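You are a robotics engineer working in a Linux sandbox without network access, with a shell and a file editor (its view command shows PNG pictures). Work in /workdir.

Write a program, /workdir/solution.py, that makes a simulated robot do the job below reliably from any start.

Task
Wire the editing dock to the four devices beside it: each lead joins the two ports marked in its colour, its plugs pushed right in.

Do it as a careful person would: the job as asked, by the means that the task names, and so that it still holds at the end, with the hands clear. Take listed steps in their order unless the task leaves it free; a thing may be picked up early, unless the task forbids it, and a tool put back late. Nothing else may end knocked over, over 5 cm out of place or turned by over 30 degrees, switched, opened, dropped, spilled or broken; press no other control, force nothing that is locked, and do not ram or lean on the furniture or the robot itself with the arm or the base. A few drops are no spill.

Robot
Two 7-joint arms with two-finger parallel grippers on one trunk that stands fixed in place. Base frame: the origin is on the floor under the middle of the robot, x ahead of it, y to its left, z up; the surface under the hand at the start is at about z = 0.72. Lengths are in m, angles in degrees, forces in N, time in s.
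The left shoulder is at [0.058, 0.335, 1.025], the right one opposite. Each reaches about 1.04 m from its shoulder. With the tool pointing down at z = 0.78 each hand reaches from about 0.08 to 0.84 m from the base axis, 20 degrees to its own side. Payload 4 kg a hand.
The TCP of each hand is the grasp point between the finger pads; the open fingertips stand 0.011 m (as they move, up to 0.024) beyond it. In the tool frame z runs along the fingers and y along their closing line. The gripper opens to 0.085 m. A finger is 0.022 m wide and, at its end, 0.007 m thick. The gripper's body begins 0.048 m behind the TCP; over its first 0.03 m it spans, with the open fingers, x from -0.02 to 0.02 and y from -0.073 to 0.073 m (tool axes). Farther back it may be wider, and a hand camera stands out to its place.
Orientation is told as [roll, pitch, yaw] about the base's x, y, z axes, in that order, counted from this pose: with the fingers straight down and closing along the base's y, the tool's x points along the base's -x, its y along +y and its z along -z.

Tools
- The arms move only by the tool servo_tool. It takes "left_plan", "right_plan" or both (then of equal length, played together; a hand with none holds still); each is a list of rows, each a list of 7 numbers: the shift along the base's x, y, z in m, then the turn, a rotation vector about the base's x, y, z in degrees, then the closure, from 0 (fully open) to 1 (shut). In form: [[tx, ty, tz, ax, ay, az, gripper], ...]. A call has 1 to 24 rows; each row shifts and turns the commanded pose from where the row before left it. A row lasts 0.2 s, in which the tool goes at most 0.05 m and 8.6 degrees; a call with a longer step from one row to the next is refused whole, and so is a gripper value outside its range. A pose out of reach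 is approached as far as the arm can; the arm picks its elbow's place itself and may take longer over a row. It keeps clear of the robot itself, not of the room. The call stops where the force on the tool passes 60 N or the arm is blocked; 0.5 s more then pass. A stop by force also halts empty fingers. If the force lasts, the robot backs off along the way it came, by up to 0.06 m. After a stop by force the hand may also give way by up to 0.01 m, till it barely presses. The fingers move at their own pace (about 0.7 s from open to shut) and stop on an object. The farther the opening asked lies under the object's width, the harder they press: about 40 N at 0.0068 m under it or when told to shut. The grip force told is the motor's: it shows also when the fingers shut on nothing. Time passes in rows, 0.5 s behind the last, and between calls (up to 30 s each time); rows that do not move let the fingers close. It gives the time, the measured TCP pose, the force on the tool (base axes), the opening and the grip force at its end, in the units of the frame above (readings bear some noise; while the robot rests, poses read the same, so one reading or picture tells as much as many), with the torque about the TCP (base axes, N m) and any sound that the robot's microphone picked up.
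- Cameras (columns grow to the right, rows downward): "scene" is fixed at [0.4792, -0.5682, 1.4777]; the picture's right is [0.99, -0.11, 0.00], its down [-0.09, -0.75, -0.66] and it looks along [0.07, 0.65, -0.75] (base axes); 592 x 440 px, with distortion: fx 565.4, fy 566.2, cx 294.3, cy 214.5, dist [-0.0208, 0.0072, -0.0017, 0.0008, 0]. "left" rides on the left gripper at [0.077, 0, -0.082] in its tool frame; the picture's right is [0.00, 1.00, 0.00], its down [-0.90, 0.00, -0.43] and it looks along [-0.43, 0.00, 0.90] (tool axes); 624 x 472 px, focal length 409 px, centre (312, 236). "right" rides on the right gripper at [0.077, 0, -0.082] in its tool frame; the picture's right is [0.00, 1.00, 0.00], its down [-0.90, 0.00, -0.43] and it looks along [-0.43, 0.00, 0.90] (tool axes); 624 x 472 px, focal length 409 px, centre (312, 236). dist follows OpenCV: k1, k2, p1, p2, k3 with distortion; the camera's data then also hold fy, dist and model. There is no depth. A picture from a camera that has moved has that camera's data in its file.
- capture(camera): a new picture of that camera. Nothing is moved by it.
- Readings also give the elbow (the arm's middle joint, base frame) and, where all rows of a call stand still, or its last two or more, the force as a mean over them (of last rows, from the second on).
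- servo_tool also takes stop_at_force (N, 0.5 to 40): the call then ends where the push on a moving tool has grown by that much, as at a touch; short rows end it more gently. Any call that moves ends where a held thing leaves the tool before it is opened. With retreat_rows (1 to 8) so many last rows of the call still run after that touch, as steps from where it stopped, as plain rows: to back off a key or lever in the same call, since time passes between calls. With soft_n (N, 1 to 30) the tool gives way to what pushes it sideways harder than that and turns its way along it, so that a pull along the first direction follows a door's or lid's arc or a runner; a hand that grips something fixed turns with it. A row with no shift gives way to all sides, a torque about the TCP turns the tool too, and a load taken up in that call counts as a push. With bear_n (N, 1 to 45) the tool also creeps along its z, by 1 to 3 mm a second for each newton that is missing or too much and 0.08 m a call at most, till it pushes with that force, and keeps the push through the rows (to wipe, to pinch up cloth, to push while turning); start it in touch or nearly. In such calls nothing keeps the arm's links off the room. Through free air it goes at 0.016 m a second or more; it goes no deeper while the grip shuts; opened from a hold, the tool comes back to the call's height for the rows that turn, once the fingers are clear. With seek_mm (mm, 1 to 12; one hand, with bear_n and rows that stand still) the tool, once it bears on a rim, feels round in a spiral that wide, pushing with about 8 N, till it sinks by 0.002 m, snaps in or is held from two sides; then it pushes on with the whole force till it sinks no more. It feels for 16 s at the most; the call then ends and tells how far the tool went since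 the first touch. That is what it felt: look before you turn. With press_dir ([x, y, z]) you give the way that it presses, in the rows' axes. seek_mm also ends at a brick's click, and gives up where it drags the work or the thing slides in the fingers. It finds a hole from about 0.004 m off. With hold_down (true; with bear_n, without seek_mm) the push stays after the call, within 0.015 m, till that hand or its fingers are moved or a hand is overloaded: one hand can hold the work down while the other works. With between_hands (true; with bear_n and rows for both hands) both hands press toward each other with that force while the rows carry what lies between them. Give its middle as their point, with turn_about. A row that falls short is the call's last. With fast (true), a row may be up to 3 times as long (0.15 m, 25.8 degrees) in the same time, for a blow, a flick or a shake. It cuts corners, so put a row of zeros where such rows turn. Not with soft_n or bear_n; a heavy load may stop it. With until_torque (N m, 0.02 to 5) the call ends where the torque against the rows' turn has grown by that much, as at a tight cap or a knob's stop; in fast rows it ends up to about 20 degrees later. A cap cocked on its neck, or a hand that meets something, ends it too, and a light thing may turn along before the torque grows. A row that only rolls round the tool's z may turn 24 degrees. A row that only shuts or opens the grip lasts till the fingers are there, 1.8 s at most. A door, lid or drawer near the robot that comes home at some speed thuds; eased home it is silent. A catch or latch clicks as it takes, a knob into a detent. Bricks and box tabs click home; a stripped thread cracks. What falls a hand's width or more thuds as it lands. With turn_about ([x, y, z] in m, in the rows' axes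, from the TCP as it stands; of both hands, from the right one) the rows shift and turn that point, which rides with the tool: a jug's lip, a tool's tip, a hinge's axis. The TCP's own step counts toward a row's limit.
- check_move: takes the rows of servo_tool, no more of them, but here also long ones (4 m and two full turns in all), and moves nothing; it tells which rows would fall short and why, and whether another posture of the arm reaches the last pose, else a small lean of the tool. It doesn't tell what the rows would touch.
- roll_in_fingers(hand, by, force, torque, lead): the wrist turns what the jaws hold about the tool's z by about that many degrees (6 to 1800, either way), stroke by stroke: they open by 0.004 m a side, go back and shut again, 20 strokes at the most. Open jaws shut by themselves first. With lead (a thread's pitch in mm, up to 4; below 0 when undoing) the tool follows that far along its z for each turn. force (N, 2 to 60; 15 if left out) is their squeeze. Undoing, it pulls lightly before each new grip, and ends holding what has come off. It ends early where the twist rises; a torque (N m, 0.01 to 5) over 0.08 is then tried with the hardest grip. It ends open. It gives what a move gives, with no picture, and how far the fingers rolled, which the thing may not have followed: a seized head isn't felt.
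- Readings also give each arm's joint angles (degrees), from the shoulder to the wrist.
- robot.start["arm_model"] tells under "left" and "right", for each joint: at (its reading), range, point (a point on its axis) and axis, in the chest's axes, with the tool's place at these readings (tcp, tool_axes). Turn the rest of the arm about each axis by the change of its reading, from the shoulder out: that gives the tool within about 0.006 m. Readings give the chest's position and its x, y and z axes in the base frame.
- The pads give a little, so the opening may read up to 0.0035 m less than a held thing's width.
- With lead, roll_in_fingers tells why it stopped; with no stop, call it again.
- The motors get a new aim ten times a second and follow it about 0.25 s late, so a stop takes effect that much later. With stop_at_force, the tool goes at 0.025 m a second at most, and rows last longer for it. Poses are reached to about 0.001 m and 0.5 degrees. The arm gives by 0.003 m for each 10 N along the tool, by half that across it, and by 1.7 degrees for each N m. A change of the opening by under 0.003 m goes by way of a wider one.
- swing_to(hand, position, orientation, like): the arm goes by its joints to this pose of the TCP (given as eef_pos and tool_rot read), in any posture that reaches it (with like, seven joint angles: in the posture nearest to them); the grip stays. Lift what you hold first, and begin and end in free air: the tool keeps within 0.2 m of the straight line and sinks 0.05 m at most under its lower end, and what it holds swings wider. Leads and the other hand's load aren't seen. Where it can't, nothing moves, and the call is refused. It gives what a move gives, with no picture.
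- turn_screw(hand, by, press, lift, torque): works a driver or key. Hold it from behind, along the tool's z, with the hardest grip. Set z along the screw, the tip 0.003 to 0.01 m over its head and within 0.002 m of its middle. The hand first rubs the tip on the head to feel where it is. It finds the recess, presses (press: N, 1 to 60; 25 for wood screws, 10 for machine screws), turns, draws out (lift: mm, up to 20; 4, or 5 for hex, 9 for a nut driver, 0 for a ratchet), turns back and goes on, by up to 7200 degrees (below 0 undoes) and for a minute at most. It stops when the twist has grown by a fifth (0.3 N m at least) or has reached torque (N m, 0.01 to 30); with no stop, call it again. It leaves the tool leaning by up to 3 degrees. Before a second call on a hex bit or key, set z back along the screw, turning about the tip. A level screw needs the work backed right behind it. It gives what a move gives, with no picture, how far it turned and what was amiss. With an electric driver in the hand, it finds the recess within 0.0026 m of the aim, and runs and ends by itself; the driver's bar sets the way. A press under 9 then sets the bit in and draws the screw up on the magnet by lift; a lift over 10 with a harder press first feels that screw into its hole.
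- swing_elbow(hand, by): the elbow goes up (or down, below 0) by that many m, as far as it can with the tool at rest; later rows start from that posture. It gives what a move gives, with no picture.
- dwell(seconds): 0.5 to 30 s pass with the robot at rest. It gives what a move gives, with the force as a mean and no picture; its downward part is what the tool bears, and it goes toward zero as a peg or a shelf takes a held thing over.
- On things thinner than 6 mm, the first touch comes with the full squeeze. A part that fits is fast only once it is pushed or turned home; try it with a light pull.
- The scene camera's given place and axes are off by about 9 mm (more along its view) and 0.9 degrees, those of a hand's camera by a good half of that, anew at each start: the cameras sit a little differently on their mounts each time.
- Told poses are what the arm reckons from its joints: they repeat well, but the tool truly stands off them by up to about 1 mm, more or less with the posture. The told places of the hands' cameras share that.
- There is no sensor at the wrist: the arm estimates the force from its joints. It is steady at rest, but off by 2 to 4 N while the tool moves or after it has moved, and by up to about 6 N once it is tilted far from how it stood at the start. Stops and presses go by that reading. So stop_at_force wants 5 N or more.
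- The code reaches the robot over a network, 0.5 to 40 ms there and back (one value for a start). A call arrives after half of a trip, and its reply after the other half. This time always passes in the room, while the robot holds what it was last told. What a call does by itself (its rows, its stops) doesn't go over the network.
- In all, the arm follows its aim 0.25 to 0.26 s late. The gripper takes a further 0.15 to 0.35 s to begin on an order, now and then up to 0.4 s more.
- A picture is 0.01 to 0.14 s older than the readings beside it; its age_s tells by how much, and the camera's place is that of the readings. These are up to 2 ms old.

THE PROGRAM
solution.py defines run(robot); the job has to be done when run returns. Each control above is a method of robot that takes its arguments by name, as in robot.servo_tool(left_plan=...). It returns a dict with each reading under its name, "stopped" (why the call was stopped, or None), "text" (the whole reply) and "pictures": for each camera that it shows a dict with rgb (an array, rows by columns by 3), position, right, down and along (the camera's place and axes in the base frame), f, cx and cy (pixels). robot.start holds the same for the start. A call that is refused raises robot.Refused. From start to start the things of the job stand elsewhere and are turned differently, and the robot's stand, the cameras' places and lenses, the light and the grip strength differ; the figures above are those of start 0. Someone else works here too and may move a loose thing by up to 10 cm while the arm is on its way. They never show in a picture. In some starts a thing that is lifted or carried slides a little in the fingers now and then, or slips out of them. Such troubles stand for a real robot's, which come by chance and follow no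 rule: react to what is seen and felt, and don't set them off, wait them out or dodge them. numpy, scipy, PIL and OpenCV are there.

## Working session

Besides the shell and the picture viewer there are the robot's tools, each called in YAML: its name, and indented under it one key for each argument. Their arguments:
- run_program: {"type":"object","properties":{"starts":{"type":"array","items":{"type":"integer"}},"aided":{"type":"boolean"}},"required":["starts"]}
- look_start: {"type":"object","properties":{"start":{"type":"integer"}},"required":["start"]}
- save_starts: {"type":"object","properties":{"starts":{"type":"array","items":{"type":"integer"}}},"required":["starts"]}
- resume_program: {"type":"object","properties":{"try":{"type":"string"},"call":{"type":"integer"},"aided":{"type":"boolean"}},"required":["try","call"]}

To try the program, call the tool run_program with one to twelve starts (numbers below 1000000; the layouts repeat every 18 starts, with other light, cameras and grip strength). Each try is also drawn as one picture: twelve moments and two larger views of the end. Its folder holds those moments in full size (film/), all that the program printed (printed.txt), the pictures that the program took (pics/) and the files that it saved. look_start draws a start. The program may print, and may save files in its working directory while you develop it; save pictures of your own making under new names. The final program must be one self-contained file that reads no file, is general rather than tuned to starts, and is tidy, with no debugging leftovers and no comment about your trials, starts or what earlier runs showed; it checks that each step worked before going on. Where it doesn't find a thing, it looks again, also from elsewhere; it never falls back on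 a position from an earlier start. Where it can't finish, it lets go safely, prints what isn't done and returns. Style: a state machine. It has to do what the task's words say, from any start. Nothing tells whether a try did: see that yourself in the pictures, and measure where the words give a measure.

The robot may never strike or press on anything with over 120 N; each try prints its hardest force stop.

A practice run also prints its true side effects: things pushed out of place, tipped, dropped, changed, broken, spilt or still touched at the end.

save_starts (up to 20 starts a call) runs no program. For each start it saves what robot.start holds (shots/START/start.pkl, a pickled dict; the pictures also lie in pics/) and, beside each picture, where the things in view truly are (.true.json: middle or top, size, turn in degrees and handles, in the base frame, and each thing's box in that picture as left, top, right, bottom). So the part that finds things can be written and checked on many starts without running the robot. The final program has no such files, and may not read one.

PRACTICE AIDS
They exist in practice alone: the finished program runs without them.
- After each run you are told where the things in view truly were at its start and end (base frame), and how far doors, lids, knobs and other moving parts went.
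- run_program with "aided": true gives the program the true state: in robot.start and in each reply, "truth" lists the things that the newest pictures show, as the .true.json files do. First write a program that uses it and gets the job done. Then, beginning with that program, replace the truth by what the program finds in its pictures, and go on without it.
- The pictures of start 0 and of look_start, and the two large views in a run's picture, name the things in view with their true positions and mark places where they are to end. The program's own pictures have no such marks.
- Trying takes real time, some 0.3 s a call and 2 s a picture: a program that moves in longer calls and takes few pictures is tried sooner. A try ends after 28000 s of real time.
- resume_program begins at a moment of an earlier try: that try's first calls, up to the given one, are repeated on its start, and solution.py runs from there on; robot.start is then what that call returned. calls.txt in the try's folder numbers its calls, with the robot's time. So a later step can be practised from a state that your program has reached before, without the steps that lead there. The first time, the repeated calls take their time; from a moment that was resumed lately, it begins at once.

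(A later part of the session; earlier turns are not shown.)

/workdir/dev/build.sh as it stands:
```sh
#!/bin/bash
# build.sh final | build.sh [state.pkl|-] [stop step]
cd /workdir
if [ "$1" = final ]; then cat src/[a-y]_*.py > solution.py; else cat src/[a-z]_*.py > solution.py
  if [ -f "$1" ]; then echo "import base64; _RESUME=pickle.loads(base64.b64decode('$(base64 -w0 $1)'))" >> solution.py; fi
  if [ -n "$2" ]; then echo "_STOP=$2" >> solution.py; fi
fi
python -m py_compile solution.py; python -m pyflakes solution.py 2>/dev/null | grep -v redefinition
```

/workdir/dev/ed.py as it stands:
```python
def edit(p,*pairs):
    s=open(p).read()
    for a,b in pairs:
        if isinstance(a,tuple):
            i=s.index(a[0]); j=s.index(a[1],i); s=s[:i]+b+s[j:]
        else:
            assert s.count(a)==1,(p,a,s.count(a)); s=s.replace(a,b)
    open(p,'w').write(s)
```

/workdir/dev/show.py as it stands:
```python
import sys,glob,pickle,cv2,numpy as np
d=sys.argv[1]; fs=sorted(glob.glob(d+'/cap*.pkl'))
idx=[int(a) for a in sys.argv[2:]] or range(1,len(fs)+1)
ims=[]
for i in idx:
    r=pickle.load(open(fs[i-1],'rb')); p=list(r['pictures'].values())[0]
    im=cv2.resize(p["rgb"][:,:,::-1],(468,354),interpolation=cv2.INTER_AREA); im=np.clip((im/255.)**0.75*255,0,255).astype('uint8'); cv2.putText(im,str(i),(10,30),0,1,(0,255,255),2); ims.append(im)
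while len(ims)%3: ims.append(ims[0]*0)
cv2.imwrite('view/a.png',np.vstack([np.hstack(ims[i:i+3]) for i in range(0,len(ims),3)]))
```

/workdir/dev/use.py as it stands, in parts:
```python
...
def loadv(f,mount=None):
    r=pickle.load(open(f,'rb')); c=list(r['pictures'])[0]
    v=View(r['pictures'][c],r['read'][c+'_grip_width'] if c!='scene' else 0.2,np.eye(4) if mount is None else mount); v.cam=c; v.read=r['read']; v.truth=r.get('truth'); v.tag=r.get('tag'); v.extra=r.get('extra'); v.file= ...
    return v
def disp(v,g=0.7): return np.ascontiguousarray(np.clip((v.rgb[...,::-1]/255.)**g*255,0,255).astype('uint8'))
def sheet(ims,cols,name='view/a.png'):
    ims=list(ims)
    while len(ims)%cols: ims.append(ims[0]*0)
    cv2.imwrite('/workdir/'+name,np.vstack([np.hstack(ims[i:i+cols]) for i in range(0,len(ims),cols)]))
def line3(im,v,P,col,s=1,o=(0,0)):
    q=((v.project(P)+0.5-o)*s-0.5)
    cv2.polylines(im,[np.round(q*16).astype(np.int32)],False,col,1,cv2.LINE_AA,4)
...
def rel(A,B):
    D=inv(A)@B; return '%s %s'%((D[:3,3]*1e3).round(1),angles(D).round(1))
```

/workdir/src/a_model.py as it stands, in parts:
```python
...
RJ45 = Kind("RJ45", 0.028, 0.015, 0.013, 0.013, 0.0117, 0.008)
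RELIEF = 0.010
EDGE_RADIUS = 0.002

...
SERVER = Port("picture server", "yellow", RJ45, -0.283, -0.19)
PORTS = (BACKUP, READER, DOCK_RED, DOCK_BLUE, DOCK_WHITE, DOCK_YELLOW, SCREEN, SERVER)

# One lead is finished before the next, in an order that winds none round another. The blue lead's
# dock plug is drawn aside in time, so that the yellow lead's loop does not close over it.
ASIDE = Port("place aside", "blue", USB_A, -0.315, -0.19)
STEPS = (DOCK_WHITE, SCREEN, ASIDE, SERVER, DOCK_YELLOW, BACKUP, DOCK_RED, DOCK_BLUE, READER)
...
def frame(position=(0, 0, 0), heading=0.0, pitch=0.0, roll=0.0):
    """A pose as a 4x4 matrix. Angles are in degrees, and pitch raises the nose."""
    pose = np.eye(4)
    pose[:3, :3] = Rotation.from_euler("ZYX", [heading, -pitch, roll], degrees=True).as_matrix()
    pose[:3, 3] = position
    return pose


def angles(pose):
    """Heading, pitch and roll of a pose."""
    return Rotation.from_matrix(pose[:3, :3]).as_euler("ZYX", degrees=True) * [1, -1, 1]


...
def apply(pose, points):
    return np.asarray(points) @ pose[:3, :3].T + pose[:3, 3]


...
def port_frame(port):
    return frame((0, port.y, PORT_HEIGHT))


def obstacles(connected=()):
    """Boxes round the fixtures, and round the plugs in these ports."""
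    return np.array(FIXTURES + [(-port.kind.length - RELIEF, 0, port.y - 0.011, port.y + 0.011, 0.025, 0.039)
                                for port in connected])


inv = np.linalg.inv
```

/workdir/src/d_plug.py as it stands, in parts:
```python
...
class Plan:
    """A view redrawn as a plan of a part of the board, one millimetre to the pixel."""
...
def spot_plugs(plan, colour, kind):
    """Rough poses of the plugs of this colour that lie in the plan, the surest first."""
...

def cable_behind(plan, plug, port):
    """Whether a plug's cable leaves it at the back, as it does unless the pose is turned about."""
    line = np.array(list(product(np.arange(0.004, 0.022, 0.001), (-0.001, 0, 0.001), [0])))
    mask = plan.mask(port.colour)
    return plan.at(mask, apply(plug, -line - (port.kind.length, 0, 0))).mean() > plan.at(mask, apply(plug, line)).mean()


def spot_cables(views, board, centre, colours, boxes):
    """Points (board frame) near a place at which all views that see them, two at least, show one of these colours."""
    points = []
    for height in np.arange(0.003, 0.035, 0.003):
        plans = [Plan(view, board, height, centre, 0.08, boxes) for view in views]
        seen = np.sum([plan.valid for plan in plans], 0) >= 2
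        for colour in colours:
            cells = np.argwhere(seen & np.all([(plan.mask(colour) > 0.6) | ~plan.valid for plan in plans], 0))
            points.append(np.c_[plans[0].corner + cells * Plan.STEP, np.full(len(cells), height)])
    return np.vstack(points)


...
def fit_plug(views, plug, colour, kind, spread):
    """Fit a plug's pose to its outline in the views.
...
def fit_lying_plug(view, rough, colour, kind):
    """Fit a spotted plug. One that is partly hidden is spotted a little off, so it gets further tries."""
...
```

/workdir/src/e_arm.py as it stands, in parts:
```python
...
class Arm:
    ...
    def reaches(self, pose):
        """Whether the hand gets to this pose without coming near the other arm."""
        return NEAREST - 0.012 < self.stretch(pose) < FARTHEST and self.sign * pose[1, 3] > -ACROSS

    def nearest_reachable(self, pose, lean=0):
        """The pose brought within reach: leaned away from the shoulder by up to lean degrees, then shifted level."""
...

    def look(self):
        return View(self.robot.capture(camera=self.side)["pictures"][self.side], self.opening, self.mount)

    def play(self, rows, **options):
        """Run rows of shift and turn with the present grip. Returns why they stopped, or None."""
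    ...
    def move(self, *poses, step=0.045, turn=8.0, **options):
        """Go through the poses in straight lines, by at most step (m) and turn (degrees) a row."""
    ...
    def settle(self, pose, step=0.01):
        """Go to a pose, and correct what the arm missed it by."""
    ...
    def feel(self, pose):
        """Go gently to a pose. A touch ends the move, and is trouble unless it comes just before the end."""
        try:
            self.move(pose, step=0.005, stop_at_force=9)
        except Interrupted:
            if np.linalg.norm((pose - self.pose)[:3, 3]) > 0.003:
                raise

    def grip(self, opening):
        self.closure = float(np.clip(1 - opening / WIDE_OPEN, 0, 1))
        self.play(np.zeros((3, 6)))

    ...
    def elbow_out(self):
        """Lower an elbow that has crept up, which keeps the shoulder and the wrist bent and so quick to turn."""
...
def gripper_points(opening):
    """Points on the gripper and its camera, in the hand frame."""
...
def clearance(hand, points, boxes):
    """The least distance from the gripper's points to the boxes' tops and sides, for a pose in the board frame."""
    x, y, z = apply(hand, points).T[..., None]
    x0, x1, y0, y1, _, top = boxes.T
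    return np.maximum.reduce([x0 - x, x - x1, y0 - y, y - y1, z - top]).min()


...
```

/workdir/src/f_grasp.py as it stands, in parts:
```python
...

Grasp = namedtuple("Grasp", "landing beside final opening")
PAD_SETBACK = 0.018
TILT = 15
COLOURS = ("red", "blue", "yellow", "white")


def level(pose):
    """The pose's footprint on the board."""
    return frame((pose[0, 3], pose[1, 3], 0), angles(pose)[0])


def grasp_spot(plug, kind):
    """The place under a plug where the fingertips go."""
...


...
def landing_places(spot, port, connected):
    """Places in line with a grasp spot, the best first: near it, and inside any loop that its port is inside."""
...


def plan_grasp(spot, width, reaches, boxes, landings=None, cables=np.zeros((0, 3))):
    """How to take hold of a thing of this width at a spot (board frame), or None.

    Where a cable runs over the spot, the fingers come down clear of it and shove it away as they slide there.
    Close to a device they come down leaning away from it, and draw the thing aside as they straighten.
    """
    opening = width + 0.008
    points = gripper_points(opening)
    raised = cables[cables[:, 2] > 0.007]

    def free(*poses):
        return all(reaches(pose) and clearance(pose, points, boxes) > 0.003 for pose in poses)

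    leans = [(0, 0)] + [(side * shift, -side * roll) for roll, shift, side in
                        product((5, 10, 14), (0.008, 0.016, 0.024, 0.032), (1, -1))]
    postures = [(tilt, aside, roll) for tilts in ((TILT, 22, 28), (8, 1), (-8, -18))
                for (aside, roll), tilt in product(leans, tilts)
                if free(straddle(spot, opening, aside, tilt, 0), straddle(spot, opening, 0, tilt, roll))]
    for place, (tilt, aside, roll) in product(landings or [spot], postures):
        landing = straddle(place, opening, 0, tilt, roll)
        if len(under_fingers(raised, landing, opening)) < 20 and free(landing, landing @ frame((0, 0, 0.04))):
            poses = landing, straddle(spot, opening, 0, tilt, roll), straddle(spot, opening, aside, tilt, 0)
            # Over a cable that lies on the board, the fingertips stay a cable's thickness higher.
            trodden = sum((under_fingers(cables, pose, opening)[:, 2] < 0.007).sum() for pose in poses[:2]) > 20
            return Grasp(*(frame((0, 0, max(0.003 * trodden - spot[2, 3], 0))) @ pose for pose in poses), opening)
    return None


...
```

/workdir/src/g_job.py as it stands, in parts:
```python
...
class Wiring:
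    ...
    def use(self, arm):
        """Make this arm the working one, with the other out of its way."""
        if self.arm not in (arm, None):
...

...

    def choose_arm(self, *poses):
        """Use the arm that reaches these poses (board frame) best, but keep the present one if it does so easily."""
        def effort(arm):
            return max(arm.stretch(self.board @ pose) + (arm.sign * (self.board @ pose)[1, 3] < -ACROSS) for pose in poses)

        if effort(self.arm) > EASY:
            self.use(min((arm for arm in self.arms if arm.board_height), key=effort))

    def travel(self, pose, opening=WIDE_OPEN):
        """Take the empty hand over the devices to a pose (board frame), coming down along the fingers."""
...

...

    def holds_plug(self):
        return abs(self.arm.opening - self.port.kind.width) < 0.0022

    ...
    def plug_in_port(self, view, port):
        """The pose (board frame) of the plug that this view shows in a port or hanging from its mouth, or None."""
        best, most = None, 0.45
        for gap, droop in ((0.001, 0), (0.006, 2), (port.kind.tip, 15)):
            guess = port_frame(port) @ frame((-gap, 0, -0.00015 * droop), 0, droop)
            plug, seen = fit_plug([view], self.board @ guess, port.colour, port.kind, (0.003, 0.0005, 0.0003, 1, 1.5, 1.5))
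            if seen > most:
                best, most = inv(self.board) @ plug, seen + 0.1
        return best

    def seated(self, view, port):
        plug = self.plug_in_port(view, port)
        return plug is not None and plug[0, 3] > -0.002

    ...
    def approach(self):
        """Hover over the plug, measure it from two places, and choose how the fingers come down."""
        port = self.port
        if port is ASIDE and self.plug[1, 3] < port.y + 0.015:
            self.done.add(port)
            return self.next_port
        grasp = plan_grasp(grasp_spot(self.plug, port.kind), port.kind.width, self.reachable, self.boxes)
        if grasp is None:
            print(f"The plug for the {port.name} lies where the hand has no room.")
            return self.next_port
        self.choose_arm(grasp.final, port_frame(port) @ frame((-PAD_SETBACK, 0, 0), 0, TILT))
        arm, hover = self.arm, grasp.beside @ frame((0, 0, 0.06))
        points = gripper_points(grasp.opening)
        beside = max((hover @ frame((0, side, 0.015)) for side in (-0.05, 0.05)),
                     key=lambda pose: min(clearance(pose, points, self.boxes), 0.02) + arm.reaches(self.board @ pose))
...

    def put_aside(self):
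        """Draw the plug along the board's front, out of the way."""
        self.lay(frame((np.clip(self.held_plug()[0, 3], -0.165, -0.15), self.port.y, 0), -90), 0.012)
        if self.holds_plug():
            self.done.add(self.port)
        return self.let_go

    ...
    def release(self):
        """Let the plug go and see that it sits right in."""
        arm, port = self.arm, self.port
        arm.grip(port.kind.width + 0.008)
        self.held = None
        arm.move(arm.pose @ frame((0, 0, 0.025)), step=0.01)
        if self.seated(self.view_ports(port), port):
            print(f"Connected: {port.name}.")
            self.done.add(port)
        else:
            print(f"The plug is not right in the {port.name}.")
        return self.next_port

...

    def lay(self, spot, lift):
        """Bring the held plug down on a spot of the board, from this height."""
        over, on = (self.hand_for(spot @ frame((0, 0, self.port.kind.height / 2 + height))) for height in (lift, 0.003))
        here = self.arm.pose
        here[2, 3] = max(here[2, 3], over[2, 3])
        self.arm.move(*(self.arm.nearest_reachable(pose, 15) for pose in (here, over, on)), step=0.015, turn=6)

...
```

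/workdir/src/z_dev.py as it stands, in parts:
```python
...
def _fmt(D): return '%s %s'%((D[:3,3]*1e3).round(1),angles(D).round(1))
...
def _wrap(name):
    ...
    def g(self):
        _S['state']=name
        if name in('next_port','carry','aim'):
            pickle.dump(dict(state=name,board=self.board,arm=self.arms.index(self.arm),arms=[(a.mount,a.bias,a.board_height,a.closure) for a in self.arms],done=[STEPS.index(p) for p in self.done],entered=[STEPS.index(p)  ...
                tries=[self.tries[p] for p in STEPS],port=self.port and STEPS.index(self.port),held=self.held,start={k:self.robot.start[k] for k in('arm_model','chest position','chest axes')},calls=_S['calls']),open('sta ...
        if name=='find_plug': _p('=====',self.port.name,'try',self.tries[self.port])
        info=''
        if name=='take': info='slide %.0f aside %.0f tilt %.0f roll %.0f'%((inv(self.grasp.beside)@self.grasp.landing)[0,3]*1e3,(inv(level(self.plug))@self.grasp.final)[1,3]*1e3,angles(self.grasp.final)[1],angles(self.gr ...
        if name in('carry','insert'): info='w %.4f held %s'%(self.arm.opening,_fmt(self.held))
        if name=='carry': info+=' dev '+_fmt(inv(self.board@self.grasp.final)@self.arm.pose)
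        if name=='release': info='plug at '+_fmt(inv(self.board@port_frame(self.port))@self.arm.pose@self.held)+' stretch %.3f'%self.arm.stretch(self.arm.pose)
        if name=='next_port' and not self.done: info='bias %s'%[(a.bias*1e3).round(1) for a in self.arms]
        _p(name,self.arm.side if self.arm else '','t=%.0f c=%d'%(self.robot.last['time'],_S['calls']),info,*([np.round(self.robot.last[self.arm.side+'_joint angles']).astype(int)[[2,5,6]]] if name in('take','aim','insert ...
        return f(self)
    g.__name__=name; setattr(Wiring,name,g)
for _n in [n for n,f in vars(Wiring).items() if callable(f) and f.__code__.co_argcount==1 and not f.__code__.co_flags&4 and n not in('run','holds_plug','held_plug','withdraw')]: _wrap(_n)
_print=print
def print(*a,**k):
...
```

```bash
cd /workdir && python - <<'EOF'
exec(open('dev/ed.py').read())
edit('src/a_model.py',("RELIEF = 0.010\n","RELIEF, CABLE = 0.010, 0.004\n"))
edit('src/e_arm.py',('''    def look(self):
''','''    def look(self):
        """A picture that shows the hand at rest, however old it is."""
        self.reading = self.robot.dwell(seconds=0.5)
'''))
edit('src/d_plug.py',
("def cable_behind(",open('dev/trace_cable.txt').read().replace("len(poses) < 80","len(poses) < 30")+"def cable_behind("),
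('''all views that see them, two at least, show one of these colours."""''','''the views agree in showing one of these colours."""'''),
("0) >= 2\n","0) >= min(len(views), 2)\n"))
edit('src/f_grasp.py',("raised = cables[cables[:, 2] > 0.007]","raised = cables[cables[:, 2] > 0.013]"),
("def plan_grasp(spot, width, reaches,","def plan_grasp(spot, opening, reaches,"),
('"""How to take hold of a thing of this width at a spot (board frame), or None.','"""How to bring the fingers, opened so far, to a spot (board frame), or None.'),
("    opening = width + 0.008\n",""),
('"landing beside final opening"','"landing beside final"'),
("for pose in poses), opening)","for pose in poses))"),
("TILT = 15\n","FINGER_ROOM = 0.008\nTILT = 15\n"))
edit('src/g_job.py',
(("        grasp = plan_grasp(grasp_spot","    def put_aside"),'''        opening = port.kind.width + FINGER_ROOM
        grasp = plan_grasp(grasp_spot(self.plug, port.kind), opening, self.reachable, self.boxes)
        if grasp is None:
            return self.tug
        self.choose_arm(grasp.final, port_frame(port) @ frame((-PAD_SETBACK, 0, 0), 0, TILT))
        arm, hover, points = self.arm, grasp.beside @ frame((0, 0, 0.06)), gripper_points(opening)
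        beside = max((hover @ frame((0, side, 0.015)) for side in (-0.05, 0.05)),
                     key=lambda pose: min(clearance(pose, points, self.boxes), 0.02) + self.in_reach(pose))
        self.travel(beside, opening)
        arm.elbow_out()
        views = [arm.look()]
        arm.move(arm.nearest_reachable(self.board @ hover), step=0.025)
        views.append(arm.look())
        plug, seen = fit_plug(views, self.board @ self.plug, port.colour, port.kind, (0.004, 0.003, 0.002, 4, 5, 4))
        if seen < 0.45:
            return self.tug if self.tries[port] % 3 == 0 else self.next_port
        self.plug = inv(self.board) @ plug
        spot = grasp_spot(self.plug, port.kind)
        cables = spot_cables([self.overview, *views], self.board, apply(spot, (-0.017, 0, 0)), port.colour, self.boxes)
        self.grasp = plan_grasp(spot, opening, self.in_reach, self.boxes, landing_places(spot, port, self.connected), cables)
        return self.take if self.grasp else self.tug

    def take(self):
        arm = self.arm
        landing, beside, final = (self.board @ pose for pose in self.grasp)
        slide = (landing - beside)[:3, 3]
        if slide.any():
            arm.move(frame(slide) @ arm.pose, step=0.025)
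        self.close_in()
        if not self.holds_plug():
            print(f"The fingers missed the plug for the {self.port.name}.")
            return self.let_go
        held = inv(arm.pose) @ frame((final - beside)[:3, 3] * [1, 1, 0]) @ self.board @ self.plug
        self.held = frame(held[:3, 3] * [1, 0, 1], 0, angles(held)[1], angles(held)[2] / 2)
        self.aims = 0
        if slide.any():
            arm.move(frame(slide + (0, 0, 0.003)) @ arm.pose, step=0.01)
        return self.put_aside if self.port is ASIDE else self.carry

'''),
('''    def choose_arm(''','''    def in_reach(self, pose):
        return self.arm.reaches(self.board @ pose)

    def choose_arm('''),
('''    def holds_plug(''','''    def close_in(self):
        """Carry out the planned grasp."""
        landing, beside, final = (self.board @ pose for pose in self.grasp)
        self.arm.settle(landing @ frame((0, 0, 0.04)), step=0.02)
        self.arm.feel(landing)
        self.arm.move(beside, final, step=0.005, turn=2.5)
        self.arm.grip(0)

    def holds_plug('''),
("arm.grip(port.kind.width + 0.008)","arm.grip(port.kind.width + FINGER_ROOM)"),
('''    def lay(self''','''    def tug(self):
        """Draw a plug that the fingers cannot get at into the open, by its cable."""
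        port, opening = self.port, CABLE + 0.012
        sleeve = level(self.plug) @ frame((-port.kind.length - RELIEF, 0, CABLE / 2), 180)
        plan = Plan(self.overview, self.board, CABLE / 2, sleeve[:2, 3], 0.16, self.boxes)
        for place in trace_cable(plan, port.colour, self.board @ sleeve)[3::2]:
            spot = level(inv(self.board) @ place) @ frame((0, 0, -0.002), 180)
            cables = spot_cables([self.overview], self.board, spot[:2, 3], port.colour, self.boxes)
            self.grasp = plan_grasp(spot, opening, self.reachable, self.boxes, cables=cables)
            if self.grasp:
                break
        else:
            print(f"The plug for the {port.name} lies where the hand has no room.")
            return self.next_port
        self.choose_arm(self.grasp.final)
        self.travel(self.grasp.landing @ frame((0, 0, 0.06)), opening)
        self.close_in()
        if self.arm.opening > 0.001:
            pull = np.array([-0.1, np.clip(port.y, self.plug[1, 3] - 0.04, self.plug[1, 3] + 0.04)]) - self.plug[:2, 3]
            pull *= min(1, 0.08 / np.linalg.norm(pull))
            self.arm.feel(frame(self.board[:3, :3] @ (*pull, 0.006)) @ self.arm.pose)
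        return self.let_go

    def lay(self'''))
edit('src/g_job.py',
(("        best, most = None, 0.45","    def seated"),'''        fits = [fit_plug([view], self.board @ port_frame(port) @ frame((-gap, 0, 0)), port.colour, port.kind,
                         (0.003, 0.0005, 0.0003, 1, 1.5, 1.5)) for gap in (0.001, port.kind.tip)]
        plug, seen = fits[fits[1][1] > fits[0][1] + 0.1]
        if seen < 0.45:
            return None
        plug = inv(self.board) @ plug
        hanging = port_frame(port) @ frame((0.001 - port.kind.tip, 0, -0.003), 0, 18)
        return hanging if plug[0, 3] < 0.001 - port.kind.tip else plug

'''))
edit('src/d_plug.py',("def spot_cables(views, board, centre, colours, boxes):","def spot_cables(views, board, centre, own_colour, boxes):"),
("showing one of these colours","showing a cable of another colour"),
("        for colour in colours:","        for colour in set(COLOURS) - {own_colour}:"))
edit('src/f_grasp.py',('COLOURS = ("red", "blue", "yellow", "white")\n',''))
edit('src/a_model.py',("# One lead is finished",'COLOURS = ("red", "blue", "yellow", "white")\n\n# One lead is finished'),("SCREEN, SERVER)\n\nCOLOURS","SCREEN, SERVER)\nCOLOURS"))
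edit('src/z_dev.py',("'held_plug','withdraw')","'held_plug','withdraw','close_in')"),
("        if name=='release':","        if name=='let_go': info='w %.4f at %s'%(self.arm.opening,_fmt(inv(self.board)@self.arm.pose))\n        if name=='release':"))
EOF
grep -n "card reader try 1" -B1 runs/017_start31/log.txt; grep -n "dock (yellow) try 1" -B1 runs/017_start29/log.txt
cat > dev/t12.py <<'EOF'
exec(open('/workdir/dev/use.py').read())
ims=[]
for f,i in (('017_start31',57),('016_start41',50),('016_start27',66),('017_start25',58),('016_start37',162),('017_start25',22)):
    v=loadv('/workdir/runs/%s/cap_%03d.pkl'%(f,i)); e=v.extra; v.mount=e['mount']; port=STEPS[e['port']]; B=e['board']
    boxes=obstacles({STEPS[k] for k in e['done']}-{ASIDE})
    y=apply(inv(B),e['hand'][:3,3])[1]
    plan=Plan(v,B,port.kind.height/2,(-0.14,y),0.24,boxes)
    P=inv(B)@max((fit_lying_plug(v,r,port.colour,port.kind) for r in spot_plugs(plan,port.colour,port.kind)[:3]),key=lambda x:x[1])[0]
    sleeve = level(P) @ frame((-port.kind.length - RELIEF, 0, CABLE / 2), 180)
    plan = Plan(v, B, CABLE / 2, sleeve[:2, 3], 0.16, boxes); im=disp(v); t=time.time()
    tr=trace_cable(plan, port.colour, B @ sleeve); line3(im,v,np.array(tr)[:,:3,3],(0,255,0))
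    for n,place in enumerate(tr[3::2]):
        spot = level(inv(B) @ place) @ frame((0, 0, -0.002), 180)
        cables = spot_cables([v], B, spot[:2, 3], port.colour, boxes)
        g=plan_grasp(spot,0.016,lambda p:True,boxes,cables=cables)
        if g:
            print(f,n,rel(np.eye(4),g.landing),rel(np.eye(4),g.final),'%.1fs'%(time.time()-t))
            for s in(-1,1): line3(im,v,apply(B@g.landing,[(-.011,s*.008,0),(.011,s*.008,0),(.011,s*.015,0),(-.011,s*.015,0),(-.011,s*.008,0)]),(255,0,255))
            break
    ims.append(im[:400])
sheet(ims,3)
EOF
python dev/t12.py
```

```text
233-next_port right t=362 c=235 
234:===== card reader try 1
120-next_port right t=199 c=133 
121:===== dock (yellow) try 1
017_start31 0 [-57.  247.4   4.1] [20.7 15.   0. ] [-57.  247.4   4.1] [20.7 15.   0. ] 0.1s
016_start41 0 [-67.  237.6   4.1] [32. 15.  0.] [-67.  237.6   4.1] [32. 15.  0.] 0.1s
016_start27 4 [-60.3  38.9   8. ] [ 41.1  22.  -10. ] [-65.5  45.    5.4] [41.1 22.  -0. ] 0.5s
017_start25 0 [-102.3  250.6    4.1] [37.4 15.  -0. ] [-102.3  250.6    4.1] [37.4 15.  -0. ] 0.1s
016_start37 1 [ -36.9 -193.3   10.1] [-74.5  28.   14. ] [ -67.7 -201.9    6.5] [-74.5  28.    0. ] 0.2s
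017_start25 0 [ -51.4 -211.2   10.8] [-70.7  28.    5. ] [ -59.  -213.8    9.5] [-70.7  28.   -0. ] 0.1s
```

View /workdir/view/a.png

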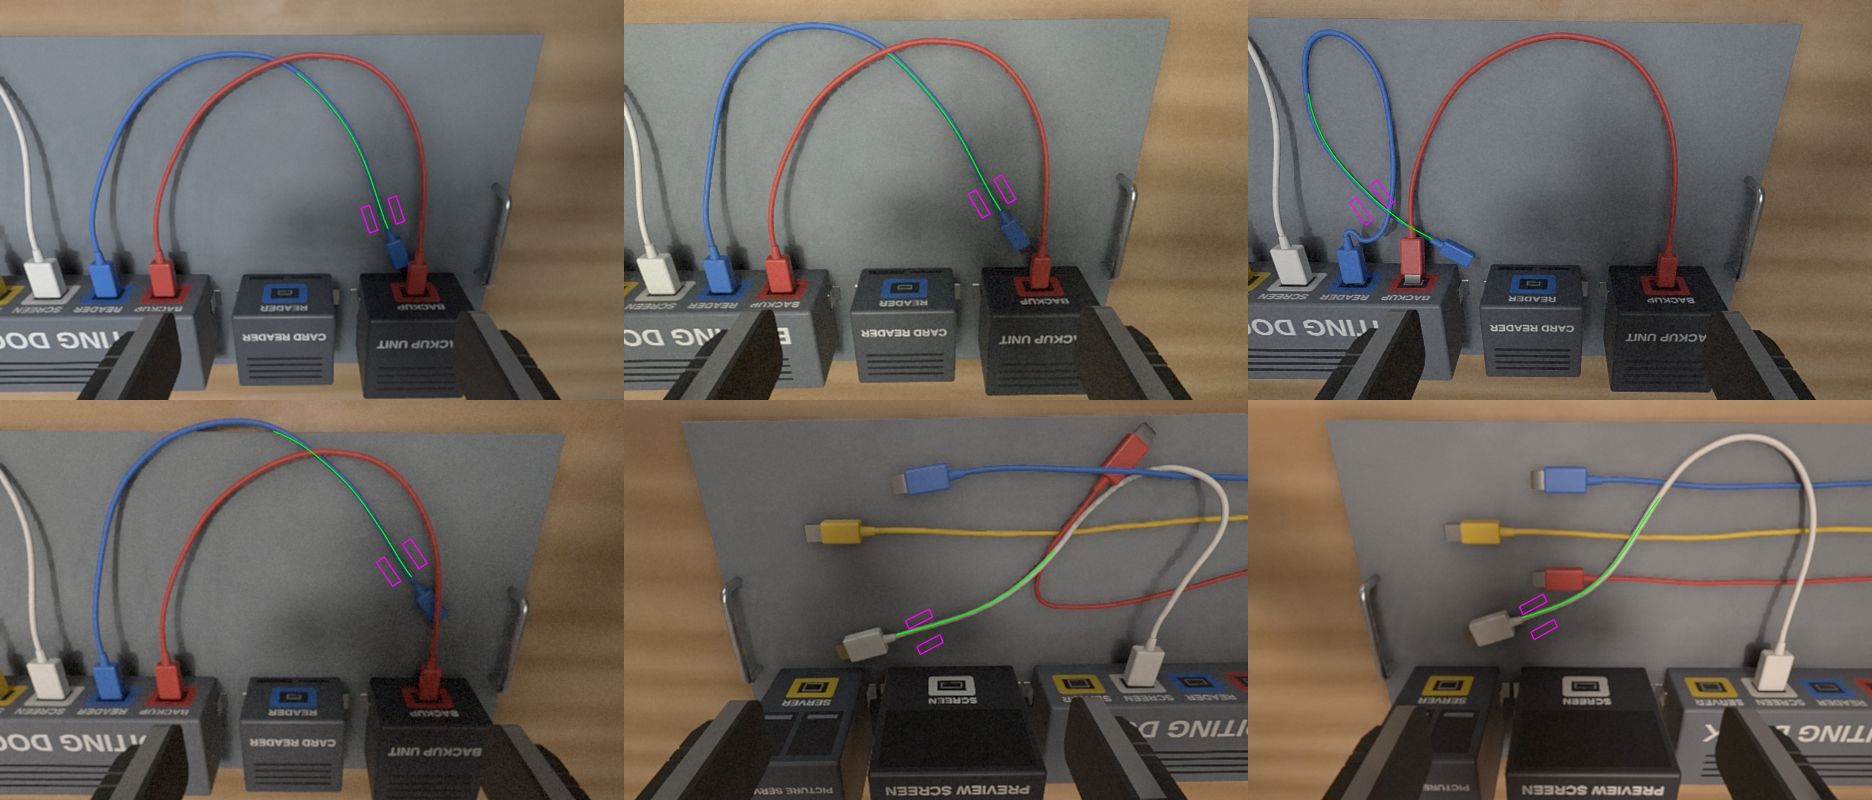

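```bash
cd /workdir && python - <<'EOF'
exec(open('dev/ed.py').read())
edit('src/f_grasp.py',("frame((0, 0, max(0.003 * trodden - spot[2, 3], 0))) @ pose for pose in poses","frame((0, 0, trodden * max(0.003 - spot[2, 3], 0))) @ pose for pose in poses"))
EOF
bash dev/build.sh runs/017_start31/state_235.pkl
```

```text
(no output)
```

resume_program:
  try: "017_start31"
  call: 235
  aided: true

```text
start 31: the program ran to its end; ended at 462 s after 72 calls; force stops 0; side effects: none; picture: runs/018_start31/film.png
truly, at the start (base frame, m): red lead middle [0.639, 0.089, 0.733]; red plug middle [0.627, -0.131, 0.736], turned 177.0 degrees; red plug middle [0.651, 0.307, 0.735], turned -3.0 degrees; blue lead middle [0.567, 0.093, 0.733]; blue plug middle [0.555, -0.127, 0.736], turned 177.0 degrees; blue plug middle [0.58, 0.311, 0.735], turned -3.0 degrees; white lead middle [0.672, 0.026, 0.734]; white plug middle [0.684, 0.244, 0.736], turned -3.0 degrees; white plug middle [0.66, -0.192, 0.736], turned 177.0 degrees; yellow lead middle [0.6, 0.03, 0.734]; yellow plug middle [0.612, 0.252, 0.737], turned -3.0 degrees; yellow plug middle [0.588, -0.192, 0.737], turned 177.0 degrees; dock board middle [0.68, 0.056, 0.788], turned -93.0 degrees
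truly, at the end (base frame, m): red lead middle [0.608, 0.241, 0.747]; red plug middle [0.708, 0.125, 0.762], turned -94.0 degrees; blue lead middle [0.597, 0.16, 0.745]; blue plug middle [0.705, 0.078, 0.763], turned -93.0 degrees; blue plug middle [0.713, 0.222, 0.762], turned -93.0 degrees; white lead middle [0.586, -0.028, 0.745]; white plug middle [0.702, 0.031, 0.762], turned -93.0 degrees; white plug middle [0.693, -0.118, 0.762], turned -92.0 degrees; yellow lead middle [0.589, -0.113, 0.746]; yellow plug middle [0.703, -0.016, 0.763], turned -93.0 degrees; yellow plug middle [0.691, -0.228, 0.763], turned -93.0 degrees
tug: stopped in row 7 (left hand): the force on the tool changed by as much as was asked; the commanded pose now lies on the row's line, as far along as the tool got
The plug for the card reader has slid in the fingers.
All four leads are connected.
```

```bash
cd /workdir; grep -v "board\|seen 0.[0-4]" runs/018_start31/log.txt | cut -c1-200 | head -50; python dev/show.py runs/018_start31 1 2 3 4 5 6
```

```text
next_port right t=362 c=235 
===== card reader try 1
find_plug right t=362 c=235 
   pic 1 left
   fit blue USB-C 1 seen 1.00 at [ -8.8 269.5   4.5] [22.9 -0.4 -0.2] moved [2.  1.5 0. ] [ 0.4 -0.4 -0.2] err [ 0.  -0.2  0.2] [-1.2 -0.4 -0.2]
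approach left t=370 c=239 
tug left t=370 c=239 
   call 243 left F [-0.2  1.8  5.4] w 0.016  []
   call 244 left F [-0.4  3.6  6.8] w 0.0031  []
   call 245 left F [2.  1.3 3. ] w 0.0031 stopped in row 7 (left hand): the force on the tool changed by as much as was asked; the commanded pose now lies on the row's line, as far along as th []
>> tug: stopped in row 7 (left hand): the force on the tool changed by as much as was asked; the commanded pose now lies on the row's line, as far along as the tool got
recover left t=380 c=245 
let_go left t=380 c=245 w 0.0031 at [-78.1 240.1   3.8] [23.1 14.9 -0.2]
next_port left t=384 c=247 
===== card reader try 2
find_plug left t=384 c=247 
   pic 2 left
   fit blue USB-C 1 seen 1.00 at [-31.1 262.4   4.3] [24.  -0.6  0. ] moved [ 0.3  1.  -0.2] [ 1.5 -0.6  0. ] err [0.1 0.5 0. ] [-0.1 -0.6  0. ]
approach left t=386 c=250 
   pic 3 left
   pic 4 left
   fit blue USB-C 2 seen 0.89 at [-31.1 263.4   4.2] [25.4 -1.7  3.4] moved [ 0.4  0.9 -0.1] [ 1.4 -1.1  3.4] err [ 0.5  1.4 -0.1] [ 1.3 -1.7  3.4]
take left t=393 c=256 slide -0 aside -24 tilt 28 roll 14 [-45 -67 -96]
carry left t=402 c=261 w 0.0140 held [ 15.1  -0.  -11.4] [ -0.  -29.6   1.8] dev [-0.2  0.3  1. ] [ 0.  -0.1 -0.1]
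aim left t=403 c=262  [-48 -51 -97]
   pic 5 left
   fit blue USB-C 1 seen 0.63 at [-78.7 168.1  49.2] [0.6 1.  0.9] moved [ 6.8 -0.1  1. ] [0.7 1.  1.1] err [ 7.3 -0.3  0.1] [ 0.5 -1.   0.9]
>> The plug for the card reader has slid in the fingers.
set_down left t=406 c=265 
let_go left t=407 c=266 w 0.0140 at [-103.5  167.6   10. ] [ 0.7 29.6 -1.6]
next_port left t=410 c=268 
===== card reader try 3
find_plug left t=410 c=268 
   pic 6 left
   fit blue USB-C 1 seen 0.98 at [-85.8 167.6   4.4] [-2.1 -0.4  0.3] moved [ 1.2 -0.4 -0.1] [-2.1 -0.4  0.3] err [ 0.6 -0.1  0.1] [-0.2 -0.4  0.3]
approach left t=413 c=271 
   pic 7 left
   pic 8 left
   fit blue USB-C 2 seen 1.00 at [-86.8 167.5   5.1] [-1.9 -2.1  0.5] moved [-1.  -0.1  0.7] [ 0.1 -1.6  0.2] err [-0.4 -0.2  0.8] [-0.1 -2.1  0.5]
take left t=419 c=277 slide 0 aside -0 tilt 15 roll 0 [-62 -54 -61]
carry left t=425 c=281 w 0.0140 held [17.6  0.  -4.5] [  0.  -16.9   0.2] dev [-0.1 -0.   0.4] [-0.  -0.2  0.1]
aim left t=426 c=282  [-59 -52 -61]
   pic 9 left
insert left t=428 c=285 w 0.0140 held [17.8 -0.2 -4.7] [ -0.  -17.4   0.2] [-58 -50 -65]
   call 288 left F [ 1.6  2.9 -0.3] w 0.014 stopped in row 3 (left hand): it sank and bears again, or is held from two sides; the commanded pose is now the measured one ['the left tool went since the 
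release left t=439 c=288 plug at [-0.6  0.5  0. ] [-0.6  0.1 -0.9] stretch 0.565
   pic 10 left
   fit blue USB-C 1 seen 1.00 at [ -0.3 168.1  32.1] [-0.3  0.2 -0. ] moved [0.7 0.1 0.1] [-0.3  0.2 -0. ] err [-0.   0.3  0.2] [-0.5 -1.8 -0.1]
   fit blue USB-C 1 seen 1.00 at [ -0.5 168.1  32.1] [-0.3  0.3 -0. ] moved [6.  0.1 0.1] [-0.3  0.3 -0. ] err [-0.2  0.3  0.3] [-0.5 -1.7 -0.1]
>> Connected: card reader.
```

View /workdir/view/a.png

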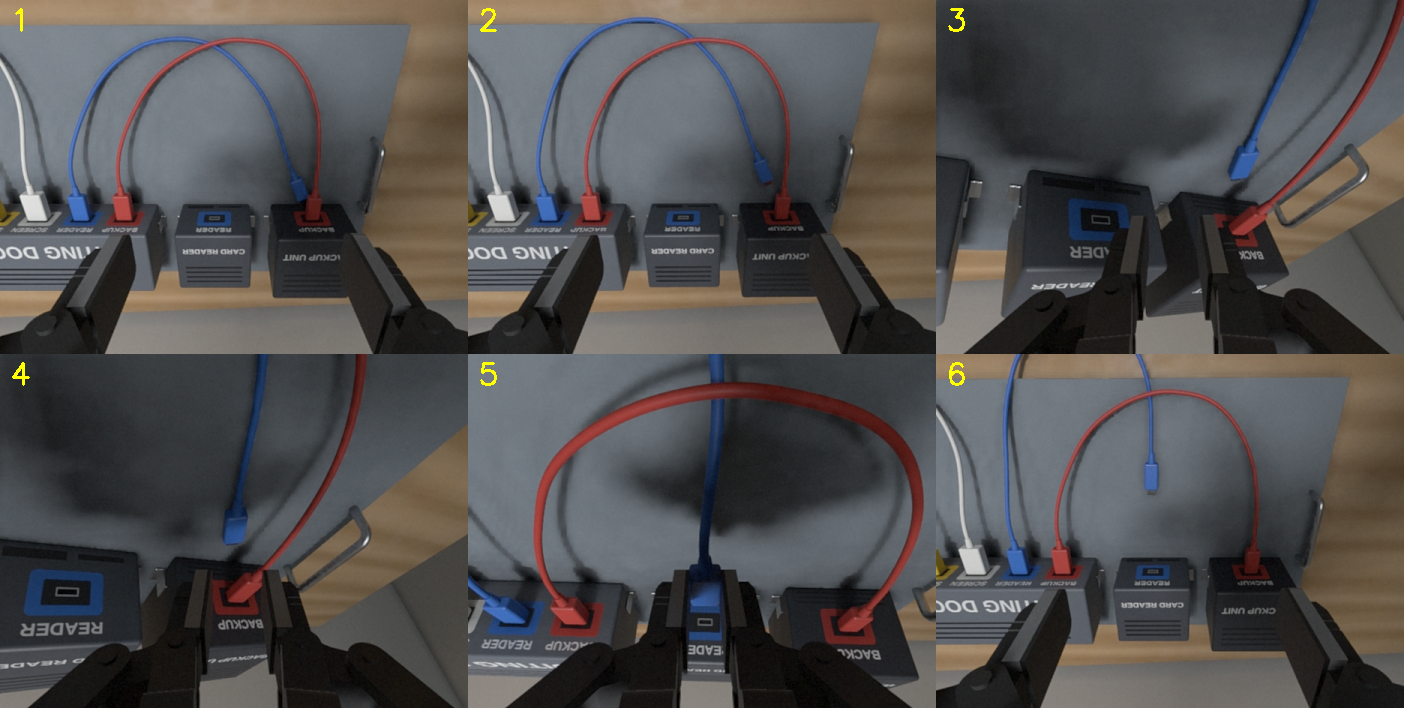

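```bash
cd /workdir && python - <<'EOF'
exec(open('dev/ed.py').read())
edit('src/g_job.py',("            self.arm.feel(frame(self.board[:3, :3] @ (*pull, 0.006)) @ self.arm.pose)\n",
"            self.arm.move(frame((0, 0, 0.007)) @ self.arm.pose)\n            self.arm.feel(frame(self.board[:3, :3] @ (*pull, 0)) @ self.arm.pose)\n"))
EOF
bash dev/build.sh
```

```text
(no output)
```

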